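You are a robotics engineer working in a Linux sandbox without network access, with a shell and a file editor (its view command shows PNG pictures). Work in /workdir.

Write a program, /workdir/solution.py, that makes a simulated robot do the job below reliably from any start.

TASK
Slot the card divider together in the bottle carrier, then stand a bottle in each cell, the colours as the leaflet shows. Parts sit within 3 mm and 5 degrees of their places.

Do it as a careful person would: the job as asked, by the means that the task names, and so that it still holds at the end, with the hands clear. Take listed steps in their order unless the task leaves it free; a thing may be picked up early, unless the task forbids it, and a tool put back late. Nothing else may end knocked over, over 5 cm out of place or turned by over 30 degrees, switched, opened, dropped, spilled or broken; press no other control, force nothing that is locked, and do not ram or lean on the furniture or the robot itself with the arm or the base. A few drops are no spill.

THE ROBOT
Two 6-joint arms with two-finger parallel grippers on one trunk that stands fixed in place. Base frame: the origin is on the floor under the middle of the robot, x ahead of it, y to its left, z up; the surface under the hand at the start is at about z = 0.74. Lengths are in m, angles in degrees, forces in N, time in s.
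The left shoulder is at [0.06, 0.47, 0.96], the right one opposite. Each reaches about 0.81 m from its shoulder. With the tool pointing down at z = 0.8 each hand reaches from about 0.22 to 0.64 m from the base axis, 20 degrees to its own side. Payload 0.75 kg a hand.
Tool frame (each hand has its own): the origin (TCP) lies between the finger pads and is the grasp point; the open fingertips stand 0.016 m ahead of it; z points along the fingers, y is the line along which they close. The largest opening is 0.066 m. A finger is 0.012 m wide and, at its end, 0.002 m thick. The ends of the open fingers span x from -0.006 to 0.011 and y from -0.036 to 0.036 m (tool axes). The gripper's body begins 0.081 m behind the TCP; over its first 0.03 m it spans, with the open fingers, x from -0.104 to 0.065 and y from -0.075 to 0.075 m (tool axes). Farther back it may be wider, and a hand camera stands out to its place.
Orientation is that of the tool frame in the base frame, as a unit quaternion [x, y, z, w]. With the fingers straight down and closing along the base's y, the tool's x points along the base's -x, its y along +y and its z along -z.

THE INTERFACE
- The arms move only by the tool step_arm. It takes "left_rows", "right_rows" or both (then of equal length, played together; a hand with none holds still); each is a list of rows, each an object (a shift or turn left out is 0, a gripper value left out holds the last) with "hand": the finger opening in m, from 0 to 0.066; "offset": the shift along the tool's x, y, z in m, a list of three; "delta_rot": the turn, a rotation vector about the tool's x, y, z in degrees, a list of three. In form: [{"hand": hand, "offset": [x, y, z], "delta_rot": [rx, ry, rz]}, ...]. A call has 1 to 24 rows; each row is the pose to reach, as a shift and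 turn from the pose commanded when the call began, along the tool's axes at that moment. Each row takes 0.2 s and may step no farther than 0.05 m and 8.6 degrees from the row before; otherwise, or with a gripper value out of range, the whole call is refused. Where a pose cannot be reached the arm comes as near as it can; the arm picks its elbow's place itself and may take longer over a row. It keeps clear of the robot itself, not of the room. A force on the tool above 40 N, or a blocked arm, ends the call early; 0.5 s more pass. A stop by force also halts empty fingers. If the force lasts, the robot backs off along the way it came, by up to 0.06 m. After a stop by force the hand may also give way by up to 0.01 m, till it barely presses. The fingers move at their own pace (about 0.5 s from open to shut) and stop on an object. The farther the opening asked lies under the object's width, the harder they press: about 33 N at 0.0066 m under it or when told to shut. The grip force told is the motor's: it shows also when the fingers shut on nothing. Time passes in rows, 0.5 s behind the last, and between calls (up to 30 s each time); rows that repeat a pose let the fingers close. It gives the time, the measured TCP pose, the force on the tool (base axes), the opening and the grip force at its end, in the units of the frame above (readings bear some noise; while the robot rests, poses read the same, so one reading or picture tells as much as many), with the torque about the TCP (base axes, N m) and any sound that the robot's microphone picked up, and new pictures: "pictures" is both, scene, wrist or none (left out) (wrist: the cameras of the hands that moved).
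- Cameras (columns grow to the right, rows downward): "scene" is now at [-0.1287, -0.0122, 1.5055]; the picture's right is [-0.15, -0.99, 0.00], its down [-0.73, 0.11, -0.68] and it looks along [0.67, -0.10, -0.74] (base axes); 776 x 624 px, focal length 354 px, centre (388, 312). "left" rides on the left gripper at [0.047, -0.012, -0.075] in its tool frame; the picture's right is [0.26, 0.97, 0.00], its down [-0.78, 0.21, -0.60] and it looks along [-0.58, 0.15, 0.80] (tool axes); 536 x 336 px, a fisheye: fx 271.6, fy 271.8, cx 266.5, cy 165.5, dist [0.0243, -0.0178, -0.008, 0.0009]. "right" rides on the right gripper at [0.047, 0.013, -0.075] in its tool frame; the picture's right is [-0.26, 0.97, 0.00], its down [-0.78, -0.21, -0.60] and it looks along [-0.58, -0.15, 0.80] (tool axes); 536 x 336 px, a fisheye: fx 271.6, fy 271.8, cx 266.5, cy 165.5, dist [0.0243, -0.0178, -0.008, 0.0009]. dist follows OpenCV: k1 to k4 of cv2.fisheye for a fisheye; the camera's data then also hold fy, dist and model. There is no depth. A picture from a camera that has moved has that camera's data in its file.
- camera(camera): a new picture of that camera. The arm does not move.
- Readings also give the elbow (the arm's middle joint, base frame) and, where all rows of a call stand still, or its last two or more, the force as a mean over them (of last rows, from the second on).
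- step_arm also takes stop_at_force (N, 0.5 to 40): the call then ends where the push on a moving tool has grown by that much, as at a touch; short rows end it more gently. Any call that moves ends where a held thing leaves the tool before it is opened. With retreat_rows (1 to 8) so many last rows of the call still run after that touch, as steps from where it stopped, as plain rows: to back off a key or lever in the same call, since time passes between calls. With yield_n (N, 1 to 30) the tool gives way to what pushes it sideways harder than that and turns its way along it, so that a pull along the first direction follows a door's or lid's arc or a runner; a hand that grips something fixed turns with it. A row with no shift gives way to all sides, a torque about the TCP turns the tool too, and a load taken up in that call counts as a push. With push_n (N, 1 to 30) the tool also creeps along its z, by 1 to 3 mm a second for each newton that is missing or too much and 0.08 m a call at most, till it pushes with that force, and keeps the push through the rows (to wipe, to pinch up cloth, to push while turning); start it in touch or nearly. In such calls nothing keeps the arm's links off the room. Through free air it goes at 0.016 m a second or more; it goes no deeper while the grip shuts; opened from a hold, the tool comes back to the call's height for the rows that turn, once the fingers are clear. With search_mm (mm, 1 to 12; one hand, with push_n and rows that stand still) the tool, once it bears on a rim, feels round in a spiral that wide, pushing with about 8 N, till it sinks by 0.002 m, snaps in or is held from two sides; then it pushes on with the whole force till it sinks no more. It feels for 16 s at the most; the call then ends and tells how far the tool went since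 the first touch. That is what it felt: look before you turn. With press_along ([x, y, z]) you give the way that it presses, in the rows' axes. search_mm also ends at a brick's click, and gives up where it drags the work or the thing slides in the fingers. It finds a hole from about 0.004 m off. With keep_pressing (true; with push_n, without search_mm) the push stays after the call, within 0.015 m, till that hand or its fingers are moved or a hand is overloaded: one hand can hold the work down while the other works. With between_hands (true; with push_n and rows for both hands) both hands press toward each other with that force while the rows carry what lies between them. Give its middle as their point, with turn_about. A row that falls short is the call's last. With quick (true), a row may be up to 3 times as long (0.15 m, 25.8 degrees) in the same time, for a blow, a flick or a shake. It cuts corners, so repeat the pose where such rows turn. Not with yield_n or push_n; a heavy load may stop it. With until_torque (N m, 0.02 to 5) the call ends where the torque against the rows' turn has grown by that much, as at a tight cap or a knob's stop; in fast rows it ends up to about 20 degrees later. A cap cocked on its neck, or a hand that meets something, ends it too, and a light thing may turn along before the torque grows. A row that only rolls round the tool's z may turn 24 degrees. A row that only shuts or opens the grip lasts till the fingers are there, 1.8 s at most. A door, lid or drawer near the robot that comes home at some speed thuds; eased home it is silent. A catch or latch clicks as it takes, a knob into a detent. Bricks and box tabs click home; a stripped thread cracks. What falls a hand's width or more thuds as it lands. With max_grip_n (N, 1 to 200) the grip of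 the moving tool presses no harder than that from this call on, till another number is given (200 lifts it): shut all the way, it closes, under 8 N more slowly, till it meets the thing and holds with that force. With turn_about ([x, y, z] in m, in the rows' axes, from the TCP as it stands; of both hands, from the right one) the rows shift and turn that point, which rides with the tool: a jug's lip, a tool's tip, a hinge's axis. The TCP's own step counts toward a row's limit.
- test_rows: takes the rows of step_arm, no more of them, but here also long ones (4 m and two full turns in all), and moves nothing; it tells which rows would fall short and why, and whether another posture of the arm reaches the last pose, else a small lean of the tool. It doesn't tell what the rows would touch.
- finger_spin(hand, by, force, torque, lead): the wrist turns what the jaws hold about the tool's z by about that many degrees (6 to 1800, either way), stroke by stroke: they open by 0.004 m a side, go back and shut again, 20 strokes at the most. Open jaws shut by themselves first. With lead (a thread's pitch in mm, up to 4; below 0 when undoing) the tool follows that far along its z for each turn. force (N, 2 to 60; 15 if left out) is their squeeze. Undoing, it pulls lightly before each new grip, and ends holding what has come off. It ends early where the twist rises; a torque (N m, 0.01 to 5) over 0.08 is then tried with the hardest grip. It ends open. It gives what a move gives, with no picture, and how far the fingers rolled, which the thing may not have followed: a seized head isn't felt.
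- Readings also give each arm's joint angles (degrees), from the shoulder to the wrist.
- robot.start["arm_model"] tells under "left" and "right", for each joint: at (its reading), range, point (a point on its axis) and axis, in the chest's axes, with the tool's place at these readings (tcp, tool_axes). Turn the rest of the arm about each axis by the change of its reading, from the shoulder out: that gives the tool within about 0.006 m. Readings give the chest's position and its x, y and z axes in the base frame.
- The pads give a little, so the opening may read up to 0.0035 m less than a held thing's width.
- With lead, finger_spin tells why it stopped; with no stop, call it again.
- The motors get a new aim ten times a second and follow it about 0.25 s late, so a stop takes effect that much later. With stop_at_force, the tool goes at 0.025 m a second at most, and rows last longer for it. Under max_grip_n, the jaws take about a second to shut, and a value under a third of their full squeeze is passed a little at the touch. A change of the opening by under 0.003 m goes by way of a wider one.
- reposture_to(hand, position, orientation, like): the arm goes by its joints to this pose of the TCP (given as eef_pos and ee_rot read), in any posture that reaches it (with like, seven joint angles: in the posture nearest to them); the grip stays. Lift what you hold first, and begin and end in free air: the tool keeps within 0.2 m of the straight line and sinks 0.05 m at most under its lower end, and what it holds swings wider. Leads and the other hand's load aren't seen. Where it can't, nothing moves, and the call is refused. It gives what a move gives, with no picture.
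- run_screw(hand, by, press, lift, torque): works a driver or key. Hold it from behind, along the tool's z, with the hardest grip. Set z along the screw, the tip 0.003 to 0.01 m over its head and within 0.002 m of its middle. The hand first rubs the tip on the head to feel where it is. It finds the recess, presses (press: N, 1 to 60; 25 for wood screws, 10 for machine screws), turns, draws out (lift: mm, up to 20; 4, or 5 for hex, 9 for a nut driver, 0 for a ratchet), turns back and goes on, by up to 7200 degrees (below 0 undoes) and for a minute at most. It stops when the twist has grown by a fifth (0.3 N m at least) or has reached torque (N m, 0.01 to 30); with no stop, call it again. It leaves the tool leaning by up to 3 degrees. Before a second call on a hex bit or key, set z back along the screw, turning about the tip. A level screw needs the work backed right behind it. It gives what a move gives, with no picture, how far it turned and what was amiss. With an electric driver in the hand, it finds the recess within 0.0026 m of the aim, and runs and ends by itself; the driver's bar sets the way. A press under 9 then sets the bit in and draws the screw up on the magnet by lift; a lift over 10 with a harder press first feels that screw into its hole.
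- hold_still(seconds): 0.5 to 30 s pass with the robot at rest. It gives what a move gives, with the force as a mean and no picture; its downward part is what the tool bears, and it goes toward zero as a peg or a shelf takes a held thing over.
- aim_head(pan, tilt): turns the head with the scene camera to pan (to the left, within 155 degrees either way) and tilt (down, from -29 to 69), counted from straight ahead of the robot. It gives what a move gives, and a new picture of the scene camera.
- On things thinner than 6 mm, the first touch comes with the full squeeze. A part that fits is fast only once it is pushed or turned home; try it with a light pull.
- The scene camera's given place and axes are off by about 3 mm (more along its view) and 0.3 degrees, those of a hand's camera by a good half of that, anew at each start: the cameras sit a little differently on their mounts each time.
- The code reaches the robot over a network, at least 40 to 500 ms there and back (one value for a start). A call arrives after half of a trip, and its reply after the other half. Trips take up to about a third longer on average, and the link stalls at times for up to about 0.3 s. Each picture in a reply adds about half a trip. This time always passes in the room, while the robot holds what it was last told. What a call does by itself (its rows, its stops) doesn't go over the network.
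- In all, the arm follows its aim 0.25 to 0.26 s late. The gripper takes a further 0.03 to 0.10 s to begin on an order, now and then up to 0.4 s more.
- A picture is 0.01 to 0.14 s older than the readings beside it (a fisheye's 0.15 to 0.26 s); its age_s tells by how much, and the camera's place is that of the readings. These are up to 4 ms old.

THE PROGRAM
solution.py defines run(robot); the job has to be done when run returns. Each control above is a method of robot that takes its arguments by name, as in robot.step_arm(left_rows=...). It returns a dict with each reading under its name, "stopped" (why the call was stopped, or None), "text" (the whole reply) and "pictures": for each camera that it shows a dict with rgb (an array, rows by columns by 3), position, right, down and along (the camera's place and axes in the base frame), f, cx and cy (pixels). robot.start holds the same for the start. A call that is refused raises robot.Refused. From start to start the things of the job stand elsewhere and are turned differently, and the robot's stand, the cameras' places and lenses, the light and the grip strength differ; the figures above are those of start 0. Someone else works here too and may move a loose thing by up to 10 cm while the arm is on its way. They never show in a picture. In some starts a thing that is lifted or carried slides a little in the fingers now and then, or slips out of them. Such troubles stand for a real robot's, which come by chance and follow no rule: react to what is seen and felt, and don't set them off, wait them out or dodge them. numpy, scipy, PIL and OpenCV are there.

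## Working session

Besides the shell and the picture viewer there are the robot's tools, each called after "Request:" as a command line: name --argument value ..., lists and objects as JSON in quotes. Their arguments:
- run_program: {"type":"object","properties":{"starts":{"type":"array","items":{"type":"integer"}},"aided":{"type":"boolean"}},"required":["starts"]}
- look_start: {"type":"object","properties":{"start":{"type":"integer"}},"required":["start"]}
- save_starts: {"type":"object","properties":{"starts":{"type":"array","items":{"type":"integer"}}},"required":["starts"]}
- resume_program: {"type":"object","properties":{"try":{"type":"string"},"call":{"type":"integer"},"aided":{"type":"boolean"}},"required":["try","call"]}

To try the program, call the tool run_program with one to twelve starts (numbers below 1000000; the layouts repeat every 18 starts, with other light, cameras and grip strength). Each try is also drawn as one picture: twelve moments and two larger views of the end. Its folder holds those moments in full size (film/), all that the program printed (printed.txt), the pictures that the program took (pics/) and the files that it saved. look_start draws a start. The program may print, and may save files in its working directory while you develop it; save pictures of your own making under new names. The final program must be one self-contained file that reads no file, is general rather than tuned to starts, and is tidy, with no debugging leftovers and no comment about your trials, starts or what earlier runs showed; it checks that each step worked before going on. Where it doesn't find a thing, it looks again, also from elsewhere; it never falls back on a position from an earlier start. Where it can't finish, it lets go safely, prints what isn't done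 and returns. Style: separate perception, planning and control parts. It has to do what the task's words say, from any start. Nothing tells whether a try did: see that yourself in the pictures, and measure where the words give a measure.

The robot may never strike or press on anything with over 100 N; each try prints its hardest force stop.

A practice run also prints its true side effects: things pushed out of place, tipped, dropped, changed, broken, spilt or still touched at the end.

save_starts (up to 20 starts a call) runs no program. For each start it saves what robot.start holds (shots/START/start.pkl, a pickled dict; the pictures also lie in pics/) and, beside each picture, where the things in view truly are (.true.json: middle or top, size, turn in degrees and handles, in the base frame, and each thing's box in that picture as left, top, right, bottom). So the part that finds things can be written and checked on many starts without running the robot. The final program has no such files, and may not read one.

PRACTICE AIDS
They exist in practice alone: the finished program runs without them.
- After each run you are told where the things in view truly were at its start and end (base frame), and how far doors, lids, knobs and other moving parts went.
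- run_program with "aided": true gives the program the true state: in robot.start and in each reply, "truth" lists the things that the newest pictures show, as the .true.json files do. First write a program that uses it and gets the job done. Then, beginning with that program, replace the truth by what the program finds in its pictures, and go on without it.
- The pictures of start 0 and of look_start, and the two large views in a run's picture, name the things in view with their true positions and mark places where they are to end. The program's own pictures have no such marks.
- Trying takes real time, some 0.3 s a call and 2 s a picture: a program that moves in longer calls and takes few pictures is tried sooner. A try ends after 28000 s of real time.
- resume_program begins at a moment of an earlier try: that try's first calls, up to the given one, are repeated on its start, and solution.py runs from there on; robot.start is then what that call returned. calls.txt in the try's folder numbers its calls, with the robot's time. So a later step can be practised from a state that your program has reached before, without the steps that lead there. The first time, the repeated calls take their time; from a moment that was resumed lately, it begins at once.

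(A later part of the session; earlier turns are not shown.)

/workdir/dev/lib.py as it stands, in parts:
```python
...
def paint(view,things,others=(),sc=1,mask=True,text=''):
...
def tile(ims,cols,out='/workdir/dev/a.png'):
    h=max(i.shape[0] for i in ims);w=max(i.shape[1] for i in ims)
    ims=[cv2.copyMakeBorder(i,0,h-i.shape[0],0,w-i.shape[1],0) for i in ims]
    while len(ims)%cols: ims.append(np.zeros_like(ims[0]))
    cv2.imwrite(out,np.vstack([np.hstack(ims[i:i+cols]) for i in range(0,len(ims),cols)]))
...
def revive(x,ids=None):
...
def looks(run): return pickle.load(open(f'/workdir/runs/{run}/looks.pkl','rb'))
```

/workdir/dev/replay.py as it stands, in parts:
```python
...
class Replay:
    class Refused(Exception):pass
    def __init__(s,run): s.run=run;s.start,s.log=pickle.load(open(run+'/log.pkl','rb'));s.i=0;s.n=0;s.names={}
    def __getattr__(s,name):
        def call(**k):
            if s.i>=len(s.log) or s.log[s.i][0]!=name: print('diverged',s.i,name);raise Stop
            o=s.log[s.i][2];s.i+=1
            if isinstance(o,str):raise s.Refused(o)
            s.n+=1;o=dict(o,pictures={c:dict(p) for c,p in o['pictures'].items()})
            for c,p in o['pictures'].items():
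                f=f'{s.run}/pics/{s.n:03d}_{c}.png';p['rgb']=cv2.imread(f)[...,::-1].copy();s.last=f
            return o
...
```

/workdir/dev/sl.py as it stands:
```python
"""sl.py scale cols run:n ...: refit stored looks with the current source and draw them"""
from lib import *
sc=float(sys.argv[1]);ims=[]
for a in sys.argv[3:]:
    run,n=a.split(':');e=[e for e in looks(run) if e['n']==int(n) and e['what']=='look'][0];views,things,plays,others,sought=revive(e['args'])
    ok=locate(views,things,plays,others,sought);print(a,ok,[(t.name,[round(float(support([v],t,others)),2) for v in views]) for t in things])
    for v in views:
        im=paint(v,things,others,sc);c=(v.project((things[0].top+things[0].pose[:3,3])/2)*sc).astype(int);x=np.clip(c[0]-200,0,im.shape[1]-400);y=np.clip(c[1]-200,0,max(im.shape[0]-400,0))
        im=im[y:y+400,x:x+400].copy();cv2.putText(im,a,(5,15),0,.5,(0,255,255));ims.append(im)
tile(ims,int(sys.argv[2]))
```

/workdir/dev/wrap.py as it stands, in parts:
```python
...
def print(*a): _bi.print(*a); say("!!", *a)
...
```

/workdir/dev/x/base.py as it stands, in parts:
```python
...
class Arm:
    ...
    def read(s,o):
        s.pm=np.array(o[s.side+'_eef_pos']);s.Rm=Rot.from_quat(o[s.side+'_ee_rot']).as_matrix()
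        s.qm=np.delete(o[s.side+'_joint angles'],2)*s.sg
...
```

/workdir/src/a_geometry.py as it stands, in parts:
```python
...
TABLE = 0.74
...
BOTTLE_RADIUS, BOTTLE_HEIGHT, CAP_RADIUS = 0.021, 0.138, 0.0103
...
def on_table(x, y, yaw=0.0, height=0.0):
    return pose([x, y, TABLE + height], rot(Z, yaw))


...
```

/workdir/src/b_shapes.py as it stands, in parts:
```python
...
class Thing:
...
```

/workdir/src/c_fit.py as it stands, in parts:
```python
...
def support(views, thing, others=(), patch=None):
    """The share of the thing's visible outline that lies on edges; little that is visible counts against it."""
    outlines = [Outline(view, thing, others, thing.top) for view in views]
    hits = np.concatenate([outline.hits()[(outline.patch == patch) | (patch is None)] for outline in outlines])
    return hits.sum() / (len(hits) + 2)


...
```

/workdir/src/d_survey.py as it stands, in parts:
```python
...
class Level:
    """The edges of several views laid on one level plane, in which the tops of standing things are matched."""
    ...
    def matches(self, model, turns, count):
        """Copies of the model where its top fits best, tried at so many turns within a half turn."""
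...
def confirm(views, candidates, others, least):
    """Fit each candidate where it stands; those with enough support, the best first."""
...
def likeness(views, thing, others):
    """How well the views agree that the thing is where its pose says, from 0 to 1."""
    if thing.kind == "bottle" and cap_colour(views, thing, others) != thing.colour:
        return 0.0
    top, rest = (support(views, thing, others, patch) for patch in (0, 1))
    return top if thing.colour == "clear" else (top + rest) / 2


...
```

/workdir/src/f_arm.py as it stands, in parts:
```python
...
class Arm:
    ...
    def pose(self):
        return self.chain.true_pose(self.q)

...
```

```bash
cd /workdir && ls runs/009_start13/pics | grep png | head -8; ls runs/009_start13/pics | grep -c png; head -8 runs/009_start13/calls.txt; sed -n '/^.89 /,$p' runs/009_start6/trace.txt | cut -c1-220 | head -8; python3 -c "
import pickle
s,l=pickle.load(open('runs/009_start6/log.pkl','rb'))
print([(e[0],list(e[2]['pictures'])) for e in l[:10]]);print(l[89][2]['text']);print([k for k in l[89][2]])
s,l=pickle.load(open('runs/009_start13/log.pkl','rb'));print(sum(len(e[2]['pictures']) for e in l))"
```

```text
000_left.png
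000_right.png
000_scene.png
006_scene.png
007_scene.png
011_right.png
015_right.png
019_right.png
138
1 1.4 s reposture_to
2 2.2 s reposture_to
3 6.3 s step_arm
4 8.8 s step_arm
5 10.1 s aim_head
6 10.3 s camera
7 20.0 s step_arm
8 21.2 s hold_still
[89 205s]     grip l 0.0 0.0042 e [-3.1 -0.1 -0.8 -0.1  0.9 -0.3] F [-5.8, 1.8, 8.4]
[90 207s] STOP/SOUND stopped in row 6 (left hand): the force on the tool passed its limit at 47 N (the readings are from after the stop); the commanded pose is now the measured one []
[90 207s] !! Trouble: the left arm stopped: stopped in row 6 (left hand): the force on the tool passed its limit at 47 N (the readings are from after the stop); the commanded pose is now the measured one.
[91 208s] STOP/SOUND stopped in row 5 (left hand): the force on the tool passed its limit at 59 N (the readings are from after the stop); the commanded pose is now the measured one []
[91 208s] !! Trouble: the left arm stopped: stopped in row 5 (left hand): the force on the tool passed its limit at 59 N (the readings are from after the stop); the commanded pose is now the measured one.
[92 210s] STOP/SOUND stopped in row 6 (left hand): the force on the tool passed its limit at 60 N (the readings are from after the stop); the commanded pose is now the measured one []
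[92 210s] !! Trouble: the left arm stopped: stopped in row 6 (left hand): the force on the tool passed its limit at 60 N (the readings are from after the stop); the commanded pose is now the measured one.
[92 210s] !! Not done: the long grooves lacks its long strip.
[('reposture_to', []), ('reposture_to', []), ('step_arm', []), ('step_arm', []), ('aim_head', ['scene']), ('camera', ['scene']), ('step_arm', []), ('hold_still', []), ('camera', ['right']), ('step_arm', [])]
t: 206.7
left_eef_pos: [0.68, 0.3013, 0.8092]
left_ee_rot: [-0.637, 0.718, -0.251, -0.125]
left_wrist_force: [11.1, -2.3, -0.6]
left_torque: [0.2, 0.43, 0.04]
left_gripper_width: 0.0022
left_grasp_force: 33.3
left_joint angles: [6.3, 66.8, 0.0, 32.0, 32.0, 71.2, 81.5]
left_elbow: [0.3578, 0.4385, 1.025]
right_eef_pos: [0.2926, 0.0857, 0.9677]
right_ee_rot: [0.917, 0.24, 0.305, -0.086]
right_wrist_force: [-0.4, -1.7, 0.1]
right_torque: [0.01, 0.01, 0.01]
right_gripper_width: 0.0362
right_grasp_force: 0.3
right_joint angles: [75.4, 33.6, 0.0, 66.0, -30.7, 56.5, -122.3]
right_elbow: [0.1156, -0.2635, 1.1791]
left joints allow a turn about the tool's z of: [250.0, -90.0]
chest position: [0.0001, 0.0001, 0.9601]
chest axes: [[1.0, 0.0001, -0.0001], [-0.0001, 1.0, 0.0], [0.0001, 0.0, 1.0]]
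head pan, tilt: [-5.9, 50.0]
stops so far: 1, the hardest at 47 N
stopped in row 6 (left hand): the force on the tool passed its limit at 47 N (the readings are from after the stop); the commanded pose is now the measured one
['stopped', 'text', 't', 'left_eef_pos', 'left_ee_rot', 'left_wrist_force', 'left_torque', 'left_gripper_width', 'left_grasp_force', 'left_joint angles', 'left_elbow', 'right_eef_pos', 'right_ee_rot', 'right_wrist_force', 'right_torque', 'right_gripper_width', 'right_grasp_force', 'right_joint angles', 'right_elbow', "left joints allow a turn about the tool's z of", 'chest position', 'chest axes', 'head pan, tilt', 'stops so far', 'stopped in row 6 (left hand)', 'truth', 'pictures']
135
```

```bash
cd /workdir && python3 - <<'E'
p='dev/replay.py';s=open(p).read()
s=s.replace("s.names={}","s.names=sorted((f for f in os.listdir(run+'/pics') if f.endswith('png') and not f.startswith('000')),key=lambda f:int(f.split('_')[0]))")
s=s.replace("f=f'{s.run}/pics/{s.n:03d}_{c}.png'","f=f'/workdir/{s.run}/pics/'+s.names.pop(0);assert c in f")
open(p,'w').write(s)
E
(python3 dev/replay.py runs/009_start2 runs/009_start0 & python3 dev/replay.py runs/009_start13 runs/009_start6; wait); python3 dev/sl.py 2.5 4 009_start2:343 009_start13:360 009_start13:366 009_start13:377 009_start6:64 009_start6:67 009_start13:565
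```

```text
runs/009_start2 61 [343, 353]
runs/009_start0 31 []
runs/009_start13 97 [350]
runs/009_start6 23 []
009_start2:343 False [('clear bottle', [0.33, 0.41]), ('carrier', [0.98, 0.97]), ('mat', [0.97, 0.98])]
009_start13:360 True [('clear bottle', [0.57, 0.45]), ('carrier', [0.95, 0.98]), ('mat', [0.97, 0.9])]
009_start13:366 True [('clear bottle', [0.47, 0.52]), ('carrier', [0.97, 0.98]), ('mat', [0.97, 0.9])]
009_start13:377 True [('clear bottle', [0.53, 0.59]), ('carrier', [0.98, 0.97]), ('mat', [0.98, 0.9])]
009_start6:64 True [('clear bottle', [0.53])]
009_start6:67 True [('clear bottle', [0.52])]
009_start13:565 True [('clear bottle', [0.5, 0.69]), ('carrier', [0.77, 0.91]), ('mat', [0.98, 0.97])]
```

View /workdir/dev/a.png

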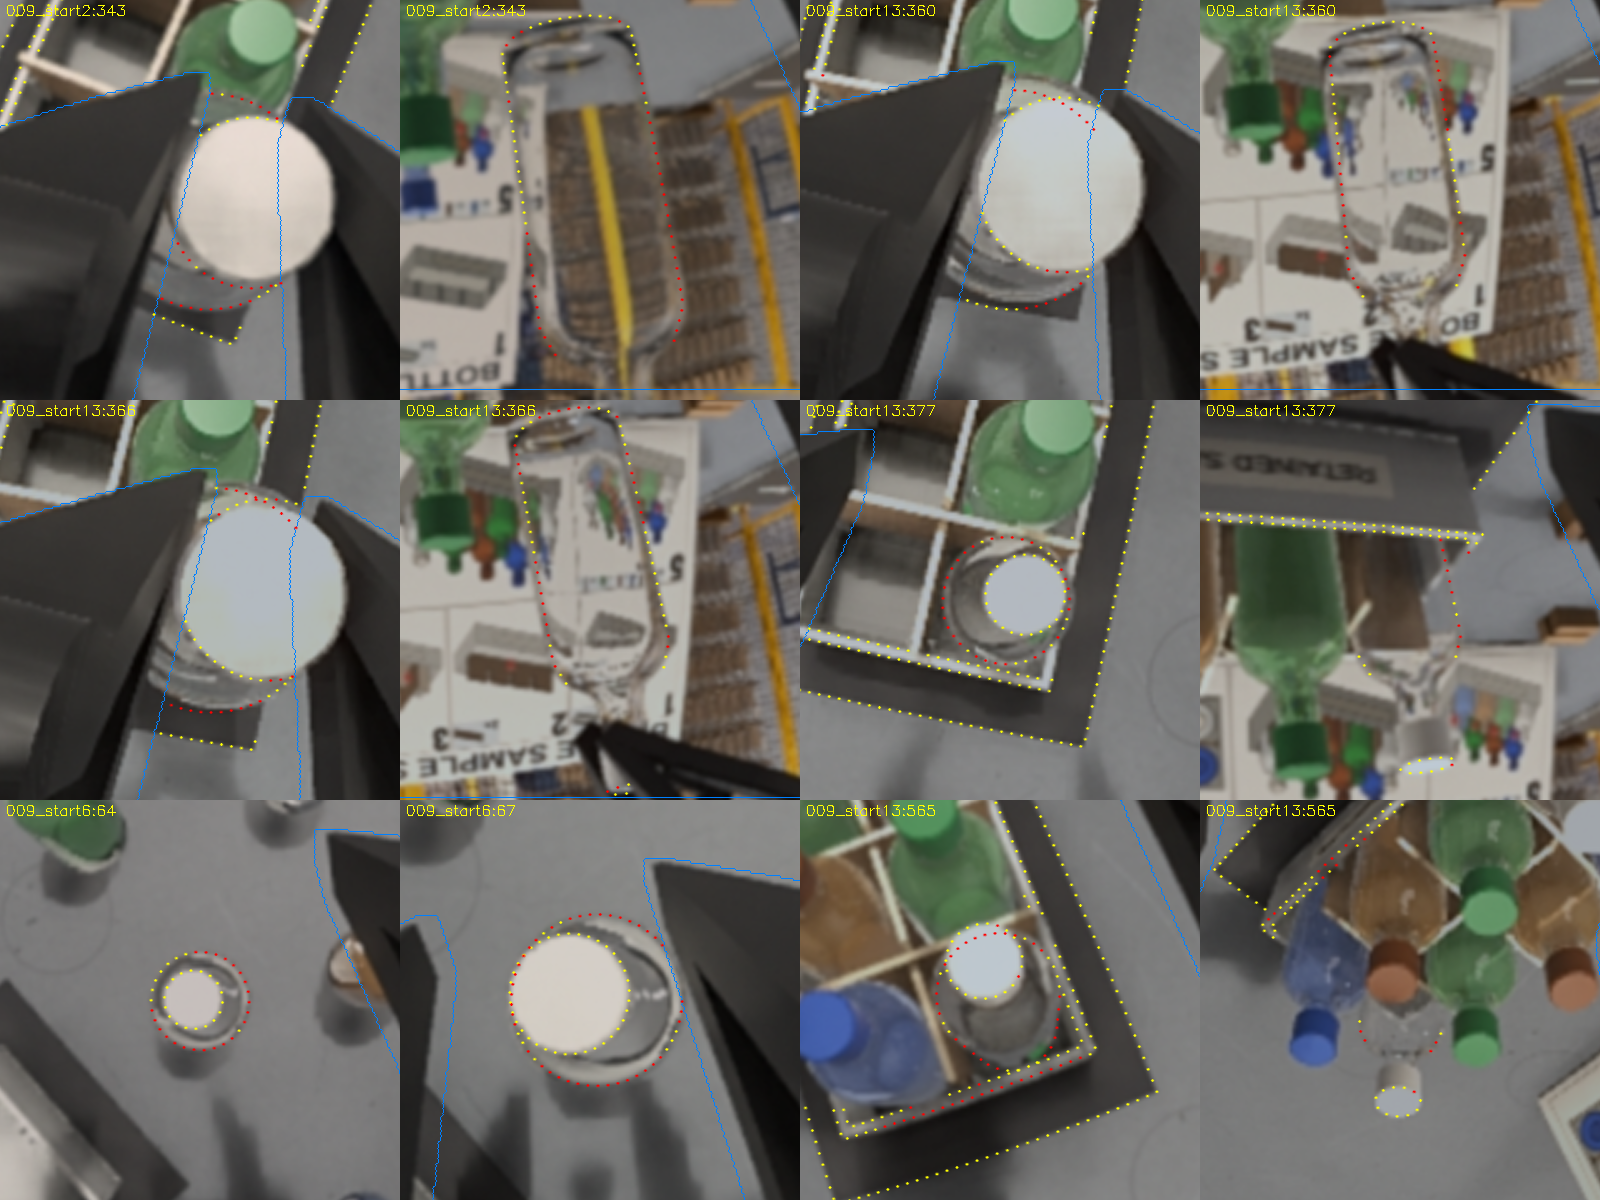

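```bash
cd /workdir && sed -n '/PLAN.*amber/,$p' runs/009_start13/trace.txt | sed -e 's/| carrier.*| mat[^m]*moved \[[^]]*\] \[[^]]*\]//' -e 's/ q \[.*//' | cut -c1-170 | head -32; grep -h "look.*bottle \[.*,.*carrier" runs/009_start{2,13}/trace.txt | sed -e 's/| carrier.*| mat[^m]*moved \[[^]]*\] \[[^]]*\] \[[^]]*\]//'; cat > dev/e1.py <<'E'
from lib import *
for r in sys.argv[1:]:
    s,l=pickle.load(open(r+'/log.pkl','rb'))
    print(r,set(k for e in l if isinstance(e[2],dict) for k in e[2])-set(s))
E
python3 dev/e1.py runs/009_start{2,13}
```

```text
[303 522s] PLAN 0.4s ('amber bottle', array([ 462.3, -383.7,  740. ]), 'front cell 3', [('right', 48, 2.3)])
[305 530s]     mv r 30 free [ 462.3 -383.7 1030. ] e [ 0.5 -1.6 -1.5 -0.1  0.   0.1] F [3.7, 0.8, 1.4]
[307 532s]   look True amber bottle [0.75] err[ 0.3  0.1 -0.5] lean 0.0/0 moved [ 0.  -0.   0.1  0.  -0.  -0. ] [-0.8  0.6  0.   0.   0.   0. ]
[308 534s]     mv r 9 free [ 461.5 -383.1  903. ] e [-0.2 -1.1  1.5 -0.  -0.  -0.1] F [0.5, -0.5, 1.1]
[310 536s]   look True amber bottle [0.69] err[ 0.3 -1.2 -0.5] lean 0.0/0 moved [ 0.   0.2  0.2 -0.   0.   0. ] [ 0.  -1.2  0.   0.   0.   0. ]
[311 538s]     mv r 4 free [ 461.5 -384.3  868. ] e [ 0.9 -0.9 -0.1 -0.1 -0.1  0.3] F [1.2, 0.8, 1.4]
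[312 539s]     grip r 0.0 0.0168 e [-0.7  0.1 -1.   0.1  0.1 -0.2] F [1.3, 0.1, 3.5]
[313 542s]     mv r 11 free [ 461.6 -385.1 1028.8] e [-0.9 -1.2 -2.7 -0.3  0.5  0.1] F [0.4, 0.5, -3.8]
[313 542s] PLAN 0.2s ('amber bottle', array([ 459.8, -386.2,  899.3]), 'front cell 3', [('right', 48, 1.7)])
[314 547s]     mv l 22 free [ 309.7  553.2 1076.3] e [ 0.9  3.   2.   0.2 -0.2 -0.1] F [1.8, 0.3, 1.3]
[315 552s]     mv r 20 free [ 489.8   67.3 1034.8] e [0.4 1.8 1.1 0.  0.  0. ] F [-2.6, -3.2, -1.9]
[316 557s]     mv l 21 free [393.4 149.  876.2] e [-0.3 -0.   2.4 -0.3 -0.3 -0. ] F [0.4, 0.9, 1.7]
[317 559s]     mv r 5 free [489.8  67.3 976.8] e [-0.9 -0.1 -5.2 -0.1  0.1  0.1] F [2.0, 3.5, -0.5]
[320 560s]   look True amber bottle [0.55, 0.75] err[ 0.  -0.1 -0.2] lean 0.7/0  [-0.  0.  0.  0.  0.  0.] [-0.3 -0.7 -0.   0.7 -0.2 -0.1]
[321 562s]     mv r 1 free [487.4  67.8 964.8] e [ 1.5 -1.3  2.   0.4 -0.1 -0. ] F [0.0, 0.3, -0.5]
[322 563s]     mv r 1 free [487.4  67.8 964.8] e [-0.  -0.6  1.3  0.1 -0.1 -0.1] F [-3.6, -4.7, -1.1]
[323 564s]     mv r 5 touch [487.4  67.8 944.8] e [-1.   0.9  1.4  0.1  0.1 -0.1] F [0.4, 0.4, 0.6]
[324 567s]     mv r 8 touch [491.4  67.8 913.8] e [ 0.8  0.7  3.5  0.3 -0.  -0.1] F [0.0, 1.5, 0.4]
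[325 569s]     mv r 9 touch [490.4  67.8 872.8] e [-1.3  1.8  2.1 -0.   0.   0.1] F [-0.4, -0.4, -0.4]
[326 570s]     grip r 0.029 0.0291 e [ 0.4  0.  -1.3  0.2 -0.2 -0.2] F [1.6, 1.4, 0.7]
[327 573s]     mv r 7 free [489.4  69.6 968.6] e [-1.4  1.3  3.4  0.  -0.1 -0.1] F [0.1, 0.3, -2.5]
[328 574s]     grip r 0.066 0.0659 e [ 0.4 -0.1  0.6  0.  -0.1 -0.1] F [-0.2, -0.1, -2.1]
[331 575s]   look True amber bottle [0.68, 0.75] err[-0.3 -0.6 -0.9] lean 0.4/0  [ 0.2 -0.   0.   0.   0.   0. ] [ 0.3  0.7 -0.4 -0.4 -0.2  0. ]
[331 575s] PLAN 0.6s ('clear bottle', array([411.5,  93.4, 740. ]), 'front cell 1', [('left', 35, 0.7)])
[333 584s]     mv r 30 free [ 309.7 -565.  1075. ] e [ 0.6  0.   0.  -0.2 -0.2 -0.2] F [2.2, -0.8, 1.3]
[335 591s]     mv l 26 free [ 411.5   93.4 1030. ] e [ 0.2 -1.   1.3  0.1 -0.1 -0.1] F [-0.2, 0.1, 0.9]
[337 592s]   look True clear bottle [0.85] err[-0.4 -1.4 -0.5] lean 0.0/0 moved [-0. -0.  0.  0. -0.  0.] [0.4 0.1 0.  0.  0.  0. ]
[338 595s]     mv l 9 free [411.9  93.4 903. ] e [ 1.3  0.3  0.3 -0.   0.1  0.2] F [-0.1, 0.2, 1.1]
[340 596s]   look True clear bottle [0.64] err[ 0.  -1.3 -0.5] lean 0.0/0 moved [-0.1 -0.   0.3  0.  -0.1  0. ] [0.5 0.1 0.  0.  0.  0. ]
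[341 598s]     mv l 3 free [412.4  93.5 868. ] e [ 1.2  0.3 -0.3  0.2 -0.1  0. ] F [-0.3, -0.9, 2.1]
[342 599s]     grip l 0.0 0.0174 e [ 0.  -0.  -0.4  0.   0.   0.1] F [0.0, 0.5, 2.8]
[343 602s]     mv l 11 free [ 413.7   93.9 1029.4] e [-1.3  0.2 -1.3  0.3  0.1 -0.4] F [0.7, -0.4, -1.8]
[284 498s]   look True green bottle [0.58, 0.89] err[-0.4 -0.7  0.6] lean 0.6/1  [ 0.1 -0.6  1.   1.   0.1  0. ]
[288 501s]   look True green bottle [0.61, 0.88] err[-0.4 -0.2 -0.2] lean 0.7/1  [ 0.3 -0.1  0.2  0.6 -0.   0. ]
[300 516s]   look True green bottle [0.78, 0.91] err[ 0.3 -0.3 -0.6] lean 0.1/0  [ 0.3 -0.3 -0.1  0.1  0.  -0. ]
[316 548s]   look True amber bottle [0.59, 0.64] err[-0.8  0.4  0.2] lean 0.5/0  [-0.6  0.4  0.4 -0.4 -0.1  0.1]
[328 563s]   look True amber bottle [0.51, 0.46] err[ 0.2 -0.1 -0.7] lean 1.1/0  [ 1.   0.5 -0.1 -0.4  1.   0. ]
[343 591s]   look False clear bottle [0.33, 0.41] err[-0.9 -0.2  0.7] lean 0.4/0  [ 0. -0.  0.  0.  0. -0.]
[353 604s]   look False clear bottle [0.34, 0.35] err[-0.8 -0.4  0.8] lean 0.2/0  [ 0.  0. -0. -0.  0. -0.]
[287 503s]   look True green bottle [0.67, 0.65] err[-0.3 -0.9  0.8] lean 0.7/0  [-0.4  0.3 -0.1  0.  -0.7 -0. ]
[293 508s]   look True green bottle [0.7, 0.66] err[-0.5 -0.8  0.7] lean 0.2/1  [ 0.1  0.1  0.2 -0.2 -0.  -0.1]
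[303 522s]   look True green bottle [0.81, 0.88] err[-0.4 -0.7 -0.5] lean 0.2/0  [ 0.3 -0.1  0.  -0.2  0.1 -0. ]
[320 560s]   look True amber bottle [0.55, 0.75] err[ 0.  -0.1 -0.2] lean 0.7/0  [-0.3 -0.7 -0.   0.7 -0.2 -0.1]
[331 575s]   look True amber bottle [0.68, 0.75] err[-0.3 -0.6 -0.9] lean 0.4/0  [ 0.3  0.7 -0.4 -0.4 -0.2  0. ]
[350 615s]   look False clear bottle [0.5, 0.46] err[-0.  -1.3 -0.2] lean 0.2/1  [ 0.  0.  0.  0. -0. -0.]
[360 628s]   look True clear bottle [0.57, 0.45] err[ 1.8  1.2 -1.5] lean 3.9/1  [-0.4 -1.4 -0.6  3.4 -1.3 -0.4]
[366 633s]   look True clear bottle [0.47, 0.52] err[2.5 2.  1.4] lean 1.6/5  [-0.1  0.   3.  -1.  -0.7  0. ]
[377 647s]   look True clear bottle [0.53, 0.59] err[ 0.8  0.5 -0.3] lean 0.9/0  [-0.2 -1.1  0.2  0.7 -0.5  0. ]
[393 680s]   look True blue bottle [0.81, 0.65] err[ 0.3  0.1 -0.5] lean 0.3/0  [-0.3 -0.2  0.2  0.4 -0.5 -0.1]
[399 684s]   look True blue bottle [0.78, 0.73] err[ 0.4 -0.5  0.2] lean 0.6/0  [-0.   0.1  0.   0.  -0.2 -0. ]
[411 700s]   look True blue bottle [0.94, 0.77] err[ 0.2 -0.7 -0.6] lean 0.5/0  [ 1.3  0.6 -0.1  0.1  0.5  0.1]
[450 787s]   look True amber bottle [0.52, 0.77] err[ 0.  -0.4  0.9] lean 0.6/1  [ 0.1  0.2  0.1 -0.  -0.  -0. ]
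[462 803s]   look True amber bottle [0.5, 0.72] err[-0.6 -0.5 -1. ] lean 0.5/0  [ 0.6 -0.1 -0.5  0.1  0.5 -0. ]
[497 877s]   look True green bottle [0.69, 0.67] err[-0.7 -0.9  0.3] lean 0.5/0  [-0.2  0.5 -0.4  0.3 -0.4 -0. ]
[509 892s]   look True green bottle [0.66, 0.74] err[-0.1 -0.8 -0.6] lean 0.4/0  [-0.5  0.2 -0.  -0.2 -0.4 -0. ]
[526 927s]   look True blue bottle [0.72, 0.69] err[ 0.  -0.1 -1. ] lean 0.8/0  [ 0.5 -0.4 -2.6  0.8  0.  -0. ]
[537 941s]   look True blue bottle [0.92, 0.83] err[-0.  -0.3 -0.4] lean 0.7/0  [-0.8 -0.6  0.1  0.4 -0.5 -0. ]
[553 976s]   look True clear bottle [0.35, 0.64] err[ 0.3 -1.  -2.1] lean 1.4/0  [ 0.9  0.8 -1.5 -1.3 -0.  -0. ]
[565 993s]   look True clear bottle [0.5, 0.69] err[ 0.2 -1.2 -0.8] lean 0.8/0  [ 0.  -0.  -0.3 -0.8 -0.1 -0.1]
runs/009_start2 {"left joints allow a turn about the tool's z of", 'right_mean force', 'left_mean force', "right joints allow a turn about the tool's z of", 'taken'}
runs/009_start13 {"left joints allow a turn about the tool's z of", 'right_mean force', 'left_mean force', "right joints allow a turn about the tool's z of", 'taken'}
```

```bash
cd /workdir && cat > dev/s1.py <<'E'
from lib import *
e=[e for e in looks('009_start13') if e['what']=='parts'][0];views,things,scene=revive(e['args'])
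lv=Level(views,TABLE+BOTTLE_HEIGHT,things)
for b in lv.matches(Thing('bottle',on_table(0,0),'blue'),1,8)+[Thing('bottle',on_table(.697,-.391),'blue')]:
    confirm(views,[b],things,0);print(b.pose[:2,3]*100,likeness(views,b,things),np.array([support([v],b,things,0) for v in views]))
ims=[cv2.resize(paint(v,[b]+things,text=str(k)),None,fx=.6,fy=.6) for k,v in enumerate(views)]
e=looks('009_start0')[0];im=cv2.imread('runs/009_start0/pics/'+sorted(f for f in __import__('os').listdir('runs/009_start0/pics') if 'scene.png' in f)[-1])[140:342,230:552]
tile(ims+[im],5)
E
python3 dev/s1.py
```

```text
[ 29.01 -19.19] 0.75332546 [0.   0.   0.   0.   0.   0.87 0.   0.   0.   0.75 0.   0.   0.   0.46 0.   0.   0.  ]
[ 69.73 -39.14] 0.0 [0.   0.   0.   0.   0.   0.   0.   0.88 0.   0.   0.   0.5  0.33 0.42 0.   0.   0.5 ]
[41.2   9.34] 0.0 [0.52 0.81 0.58 0.59 0.52 0.   0.38 0.   0.55 0.   0.79 0.75 0.68 0.44 0.54 0.75 0.  ]
[ 74.96 -21.8 ] 0.0 [0.   0.   0.   0.   0.   0.   0.   0.   0.   0.   0.65 0.78 0.   0.   0.   0.   0.6 ]
[63.11 17.84] 0.0 [0.08 0.12 0.   0.   0.   0.   0.   0.   0.   0.   0.   0.42 0.25 0.   0.   0.01 0.  ]
[63.55 14.46] 0.0 [0.06 0.49 0.12 0.   0.   0.   0.   0.   0.   0.   0.   0.08 0.12 0.   0.   0.08 0.  ]
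[65.74  8.85] 0.0 [0.   0.17 0.   0.16 0.23 0.   0.   0.2  0.   0.   0.   0.3  0.   0.   0.   0.   0.2 ]
[91.41 54.  ] 0.0 [0.   0.   0.   0.   0.   0.   0.   0.   0.   0.   0.17 0.   0.   0.   0.   0.   0.  ]
[ 69.74 -39.14] 0.0 [0.   0.   0.   0.   0.   0.   0.   0.88 0.   0.   0.   0.5  0.33 0.42 0.   0.   0.5 ]
```

View /workdir/dev/a.png

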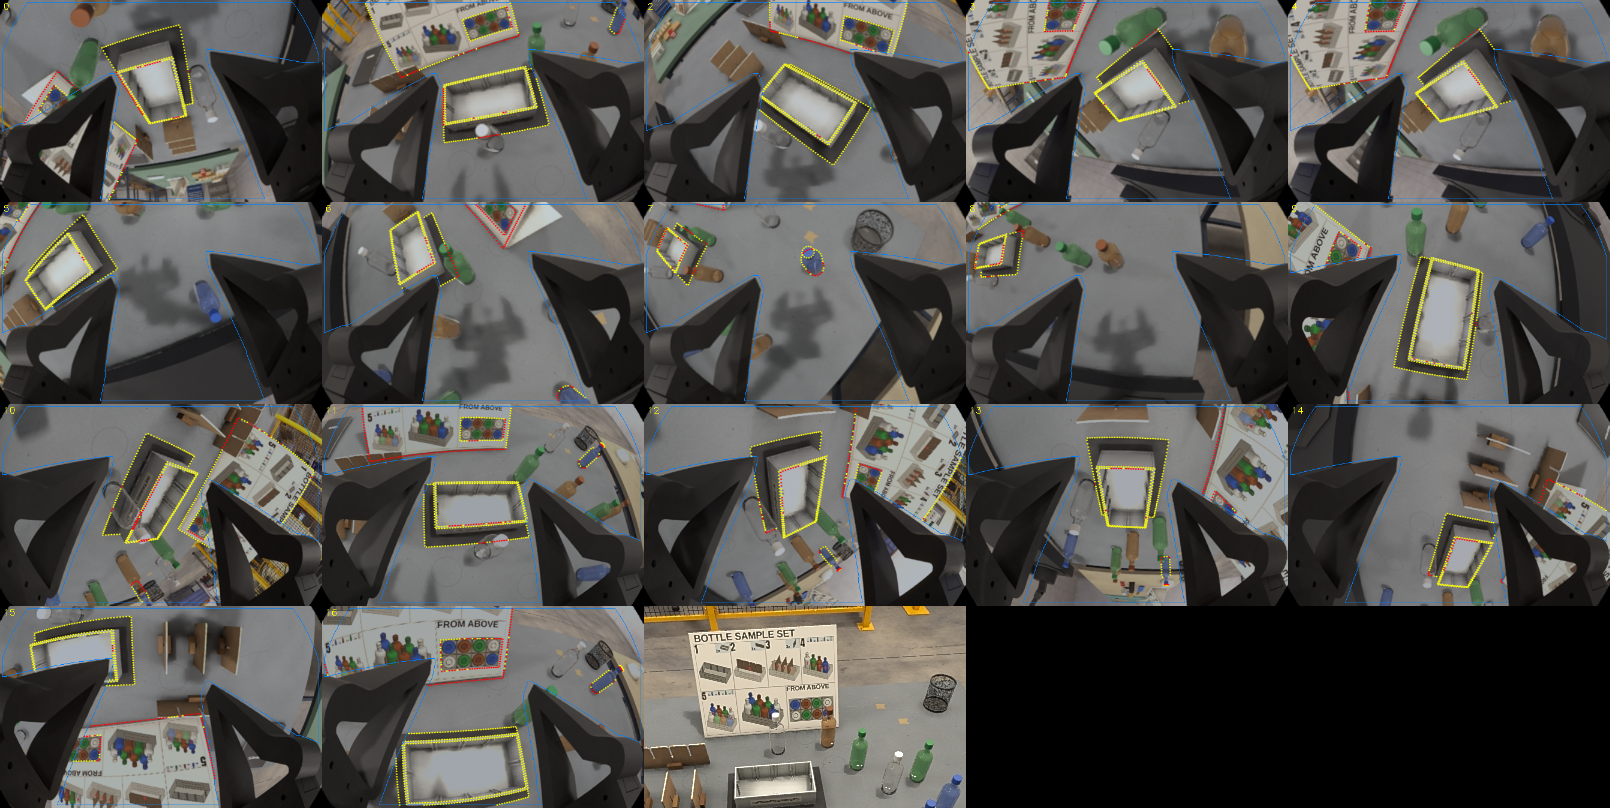

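```bash
cd /workdir && wc -l src/*.py && cat src/a_geometry.py src/b_shapes.py
```

```text
  235 src/a_geometry.py
   65 src/b_shapes.py
  366 src/c_fit.py
  228 src/d_survey.py
  367 src/e_plan.py
  131 src/f_arm.py
  246 src/g_skills.py
  137 src/h_job.py
 1775 total
"""Slot the card divider into the bottle carrier and fill its cells as the leaflet shows.

Parts: geometry (frames, sizes, the arms' kinematics), perception (contour fits, the survey of the table, the leaflet),
planning (clearance, grasps, paths) and control (arm motion, skills, the job).
Lengths are in metres, angles in radians; a pose is a 4 x 4 matrix, a twist is [shift, rotation vector].
"""
import itertools
from dataclasses import dataclass, field, replace

import cv2
import numpy as np
from scipy.ndimage import map_coordinates, maximum_filter
from scipy.spatial import KDTree
from scipy.spatial.transform import Rotation, Slerp

# ======================================================================================================================
# Geometry
# ======================================================================================================================

MM = 0.001
DEG = np.pi / 180
X, Y, Z = np.eye(3)
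SIDES = ("left", "right")

TABLE = 0.74
# A thing's frame is at the middle of its foot, x along its length, z up.
SIZE = {
    "carrier": np.array([0.205, 0.105, 0.055]),
    "mat": np.array([0.2596, 0.1596, 0.002]),
    "long": np.array([0.196, 0.003, 0.082]),
    "short": np.array([0.096, 0.003, 0.082]),
    "stand": np.array([0.040, 0.028, 0.018]),
    "bottle": np.array([0.042, 0.042, 0.138]),
    "leaflet": np.array([0.420, 0.002, 0.297]),
}
STRIPS = ("long", "short")
WALL = 0.004
FLOOR = 0.004
PITCH = 0.05
STRIP_HEIGHT = SIZE["long"][2]
BOTTLE_RADIUS, BOTTLE_HEIGHT, CAP_RADIUS = 0.021, 0.138, 0.0103
BOTTLE_PROFILE = [(0.019, 0.0), (0.021, 0.002), (0.021, 0.088), (0.0165, 0.099), (0.008, 0.107)]


def unit(v):
    return v / (np.linalg.norm(v, axis=-1, keepdims=True) + 1e-12)


def rot(axis, angle):
    """Rotation matrix (or a stack of them) about a unit axis."""
    k = np.cross(np.eye(3), axis)
    angle = np.asarray(angle, float)[..., None, None]
    return np.eye(3) + np.sin(angle) * k + (1 - np.cos(angle)) * (k @ k)


def pose(position=(0, 0, 0), rotation=np.eye(3)):
    position = np.asarray(position, float)
    T = np.zeros(np.broadcast_shapes(position.shape[:-1], rotation.shape[:-2]) + (4, 4))
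    T[..., :3, :3], T[..., :3, 3], T[..., 3, 3] = rotation, position, 1
    return T


def on_table(x, y, yaw=0.0, height=0.0):
    return pose([x, y, TABLE + height], rot(Z, yaw))


def inverse(T):
    return np.linalg.inv(T)


def carry(T, points):
    """Points given in the frame T, in the frame that T is given in."""
    return np.asarray(points, float) @ T[:3, :3].T + T[:3, 3]


def shifted(T, shift):
    return pose(shift) @ T


def twisted(T, twist, pivot):
    """The pose turned about the pivot and shifted."""
    R = Rotation.from_rotvec(twist[3:]).as_matrix()
    return pose(pivot - R @ pivot + twist[:3], R) @ T


def twist_between(A, B, pivot):
    """The twist about the pivot that takes pose A to pose B."""
    D = B @ inverse(A)
    return np.r_[carry(D, pivot) - pivot, Rotation.from_matrix(D[:3, :3]).as_rotvec()]


def repivot(old, new):
    """Matrix that turns a twist about one pivot into the same motion about another."""
    M = np.eye(6)
    M[:3, 3:] = np.cross(np.asarray(new) - old, np.eye(3))
    return M


def line(A, B, steps):
    """Poses from A (left out) straight to B."""
    twist = twist_between(A, B, A[:3, 3])
    return np.array([twisted(A, twist * (k + 1) / steps, A[:3, 3]) for k in range(steps)])


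def heading(v):
    return np.arctan2(v[..., 1], v[..., 0])


def lean(T):
    return np.arccos(np.clip(T[2, 2], -1, 1))


def flat_distance(A, B):
    return np.linalg.norm(A[:2, 3] - B[:2, 3])


def tool_rotation(azimuth, tilt, roll=np.pi):
    """Fingers tilted from straight down toward the azimuth; at a roll of pi the hand's camera is on top."""
    return rot(Z, azimuth) @ rot(Y, np.pi - np.asarray(tilt)) @ rot(Z, roll)


HALF_TURN = pose(rotation=rot(Z, np.pi))


class Chain:
    """Kinematics of one arm, both as its motors read and as it truly stands.

    `errors` holds six joint offsets, six sags per N m of gravity torque, a shift of the whole arm, and the twist of
    the hand's camera on its mount. `slack` is what these left unexplained in the last picture.
    """

    UPPER_ARM = np.array([0.05955, 0.0, 0.3])
    FOREARM = 0.3
    HAND = 0.1997
    ERROR_SPREAD = np.r_[np.array([2, 1.5, 2, 3.5, 3, 4, 0.01, 0.1, 0.3, 0.3, 0.3, 0.3]) * DEG,
                         [8 * MM] * 3, [1.3 * MM] * 3, [0.2 * DEG] * 3]

    def __init__(self, side, start):
        model = start["arm_model"][side]
        limits = np.delete(model["range"], 2, axis=0) * DEG
        self.side = side
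        self.signs = np.array([-1, 1, 1, -1, 1, -1]) if model["axis"][0][2] < 0 else np.ones(6)
        self.low, self.high = limits.T
        self.shoulder = np.array(model["point"][1]) + np.round(start["chest position"], 3)
        self.errors = np.zeros(len(self.ERROR_SPREAD))
        self.slack = np.eye(4)

    def links(self, q):
        """Elbow, wrist and the rotations of the six links."""
        rotations = [rot(Z, q[..., 0])]
        for k, axis in enumerate((Y, Y, Z, Y, Z), 1):
            rotations.append(rotations[-1] @ rot(axis, q[..., k]))
        elbow = self.shoulder + rotations[1] @ self.UPPER_ARM
        return elbow, elbow + rotations[2][..., 2] * self.FOREARM, rotations

    def read_pose(self, q):
        _, wrist, rotations = self.links(q)
        return pose(wrist + rotations[5][..., 2] * self.HAND, rotations[5])

    def gravity(self, q):
        """Torque of the arm's weight about each joint."""
        elbow, wrist, R = self.links(q)
        weights = [(1, 7.8, self.shoulder + R[1] @ [0.02, 0, 0.21]), (2, 2.9, elbow + R[2] @ [0, 0, 0.105]),
                   (3, 3.9, elbow + R[2] @ [0, 0, 0.25]), (4, 1.1, wrist + R[4] @ [0, 0, 0.047]),
                   (5, 5.9, wrist + R[5] @ [-0.024, 0, 0.11])]
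        origins = [self.shoulder, self.shoulder, elbow, wrist, wrist, wrist]
        axes = [R[k][..., column] for k, column in enumerate((2, 1, 1, 2, 1, 2))]
        torque = np.zeros(q.shape)
        for joint, (link, weight, centre) in itertools.product(range(1, 6), weights):
            if link >= joint:
                arm, axis = centre - origins[joint], axes[joint]
                torque[..., joint] += weight * (arm[..., 0] * axis[..., 1] - arm[..., 1] * axis[..., 0])
        return torque

    def true_joints(self, q, errors=None):
        errors = self.errors if errors is None else errors
        return q + errors[..., :6] + errors[..., 6:12] * self.gravity(q)

    def modelled_pose(self, q, errors):
        return shifted(self.read_pose(self.true_joints(q, errors)), errors[..., 12:15])

    def true_pose(self, q):
        return self.modelled_pose(q, self.errors) @ self.slack

    def wrist_offset(self, T):
        """From the shoulder to the wrist for a true tool pose."""
        return T[..., :3, 3] - T[..., :3, 2] * self.HAND - self.errors[12:15] - self.shoulder

    def solve(self, T):
        """Joint readings at which the tool truly has the pose T (elbow up); NaN beyond reach."""
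        T = T @ inverse(self.slack)
        wrist = self.wrist_offset(T)
        span, upper = np.linalg.norm(wrist, axis=-1), np.linalg.norm(self.UPPER_ARM)
        crank = np.arctan2(self.UPPER_ARM[0], self.UPPER_ARM[2])
        with np.errstate(invalid="ignore"):
            elbow = np.arccos((span ** 2 - upper ** 2 - self.FOREARM ** 2) / (2 * upper * self.FOREARM)) + crank
            rise = np.arccos((span ** 2 + upper ** 2 - self.FOREARM ** 2) / (2 * upper * span))
        shoulder = np.arccos(wrist[..., 2] / span) - rise - crank
        M = np.swapaxes(rot(Z, heading(wrist)) @ rot(Y, shoulder + elbow), -1, -2) @ T[..., :3, :3]
        true = np.stack([heading(wrist), shoulder, elbow, np.arctan2(M[..., 1, 2], M[..., 0, 2]),
                         np.arccos(np.clip(M[..., 2, 2], -1, 1)), np.arctan2(M[..., 2, 1], -M[..., 2, 0])], -1)
        q = true - self.errors[:6]
        return q - self.errors[6:12] * self.gravity(q)

    def divide(self, stops, shift, turn):
        """Joint angles from the first stop (left out) through the others, no step moving the tool by more."""
        path = []
        for a, b in zip(stops, stops[1:]):
            steps, excess = 0, np.inf
            while excess > 1:
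                steps = max(steps + 1, int(steps * min(excess, 100)))
                q = np.linspace(a, b, steps + 1)
                T = self.read_pose(q)
                D = inverse(T[:-1]) @ T[1:]
                excess = max(np.linalg.norm(D[:, :3, 3], axis=1).max() / shift, np.abs(b - a).max() / steps / 2 / turn,
                             Rotation.from_matrix(D[:, :3, :3]).magnitude().max() / turn)
            path.extend(q[1:])

    def jacobian(self, q):
        """Twist of the tool about its TCP for each joint."""
        elbow, wrist, R = self.links(q)
        tcp = wrist + R[5][:, 2] * self.HAND
        axes = np.array([R[k][:, column] for k, column in enumerate((2, 1, 1, 2, 1, 2))])
        origins = np.array([self.shoulder, self.shoulder, elbow, wrist, wrist, wrist])
        return np.c_[np.cross(axes, tcp - origins), axes].T

    def joints_from(self, reply):
        """Joint angles that best agree with both the rounded joint readings and the read tool pose."""
        q = np.delete(reply[self.side + "_joint angles"], 2) * DEG * self.signs
        read = pose(reply[self.side + "_eef_pos"], Rotation.from_quat(reply[self.side + "_ee_rot"]).as_matrix())
        weight = 1 / np.r_[[0.2 * MM] * 3, [0.05 * DEG] * 3]
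        rows = np.r_[self.jacobian(q) * weight[:, None], np.eye(6) / (0.035 * DEG)]
        gap = twist_between(self.read_pose(q), read, read[:3, 3]) * weight
        return q + np.linalg.lstsq(rows, np.r_[gap, np.zeros(6)], rcond=None)[0]


@dataclass(eq=False)
class Thing:
    kind: str
    pose: np.ndarray
    colour: str = ""

    @property
    def name(self):
        return f"{self.colour} {self.kind}{' strip' * (self.kind in STRIPS)}".strip()

    @property
    def top(self):
        return carry(self.pose, Z * SIZE[self.kind][2])

    def solids(self):
        """Blocks that make up the thing: (pose of the middle, half sizes, rounding of the upright edges)."""
        x, y, z = SIZE[self.kind] / 2
        if self.kind == "carrier":
            blocks = [([s * (x - WALL / 2), 0, z], [WALL / 2, y, z], 0) for s in (-1, 1)]
            blocks += [([0, s * (y - WALL / 2), z], [x, WALL / 2, z], 0) for s in (-1, 1)]
        elif self.kind == "bottle":
            blocks = [([0, 0, 0.05], [x, y, 0.05], x), ([0, 0, z], [CAP_RADIUS, CAP_RADIUS, z], CAP_RADIUS)]
        else:
            blocks = [([0, 0, z], [x, y, z], 0)]
        return [(self.pose @ pose(middle), np.array(half), rounding) for middle, half, rounding in blocks]


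def mirrored(rows, axis):
    """The rows together with their mirror images."""
    rows = np.array(rows, float)
    return np.r_[rows, rows * np.where(np.arange(rows.shape[1]) == axis, -1, 1)]


# Balls (x, y, z, radius) in the tool frame that cover one shut finger and the rest of the hand.
FINGER_BALLS = mirrored([[3, 1, 12, 3.5], [5, 3, 3, 5], [8, 6, -8, 7], [11, 9, -20, 9], [14, 12, -34, 12],
                         [17, 15, -52, 16], [17, 20, -72, 18]], 0) * MM
HAND_BALLS = np.r_[mirrored(mirrored([[14, 20, -93, 22], [14, 57, -93, 22]], 0), 1),
                   [[-85, 0, -113, 30], [-45, 0, -105, 22], [52, 0, -88, 22], [0, 0, -130, 36], [0, 0, -165, 36]]] * MM


def hand_balls(opening):
    return np.r_[mirrored(FINGER_BALLS + [0, opening / 2, 0, 0], 1), HAND_BALLS]


def load_balls(kind, in_hand):
    """Balls that cover a thing which has the given pose in the tool frame."""
    if kind == "bottle":
        centres, radius = np.outer([0.018, 0.04, 0.062, 0.084], Z), BOTTLE_RADIUS + 2 * MM
    else:
        length, radius = SIZE[kind][0], 0.012
        along = np.linspace(0.008 - length / 2, length / 2 - 0.008, round(length / 0.02))
        centres = [[x, 0, z] for x in along for z in (0.008, 0.04, 0.074)]
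    return np.c_[carry(in_hand, centres), np.full(len(centres), radius)]


def arm_balls(chain, q, tool_balls):
    """Centres (for one posture or many) and radii of the tool's balls and of those along the arm's links."""
    elbow, wrist, R = chain.links(chain.true_joints(q))
    tcp = wrist + R[5][..., 2] * chain.HAND
    tool = tcp[..., None, :] + tool_balls[:, :3] @ np.swapaxes(R[5], -1, -2)
    share = np.linspace(0, 1, 7)[:-1, None]
    links = [a[..., None, :] + share * (b - a)[..., None, :] for a, b in ((wrist, elbow), (elbow, chain.shoulder))]
    return np.concatenate([tool, *links], -2) + chain.errors[12:15], np.r_[tool_balls[:, 3], np.full(12, 0.042)]
```

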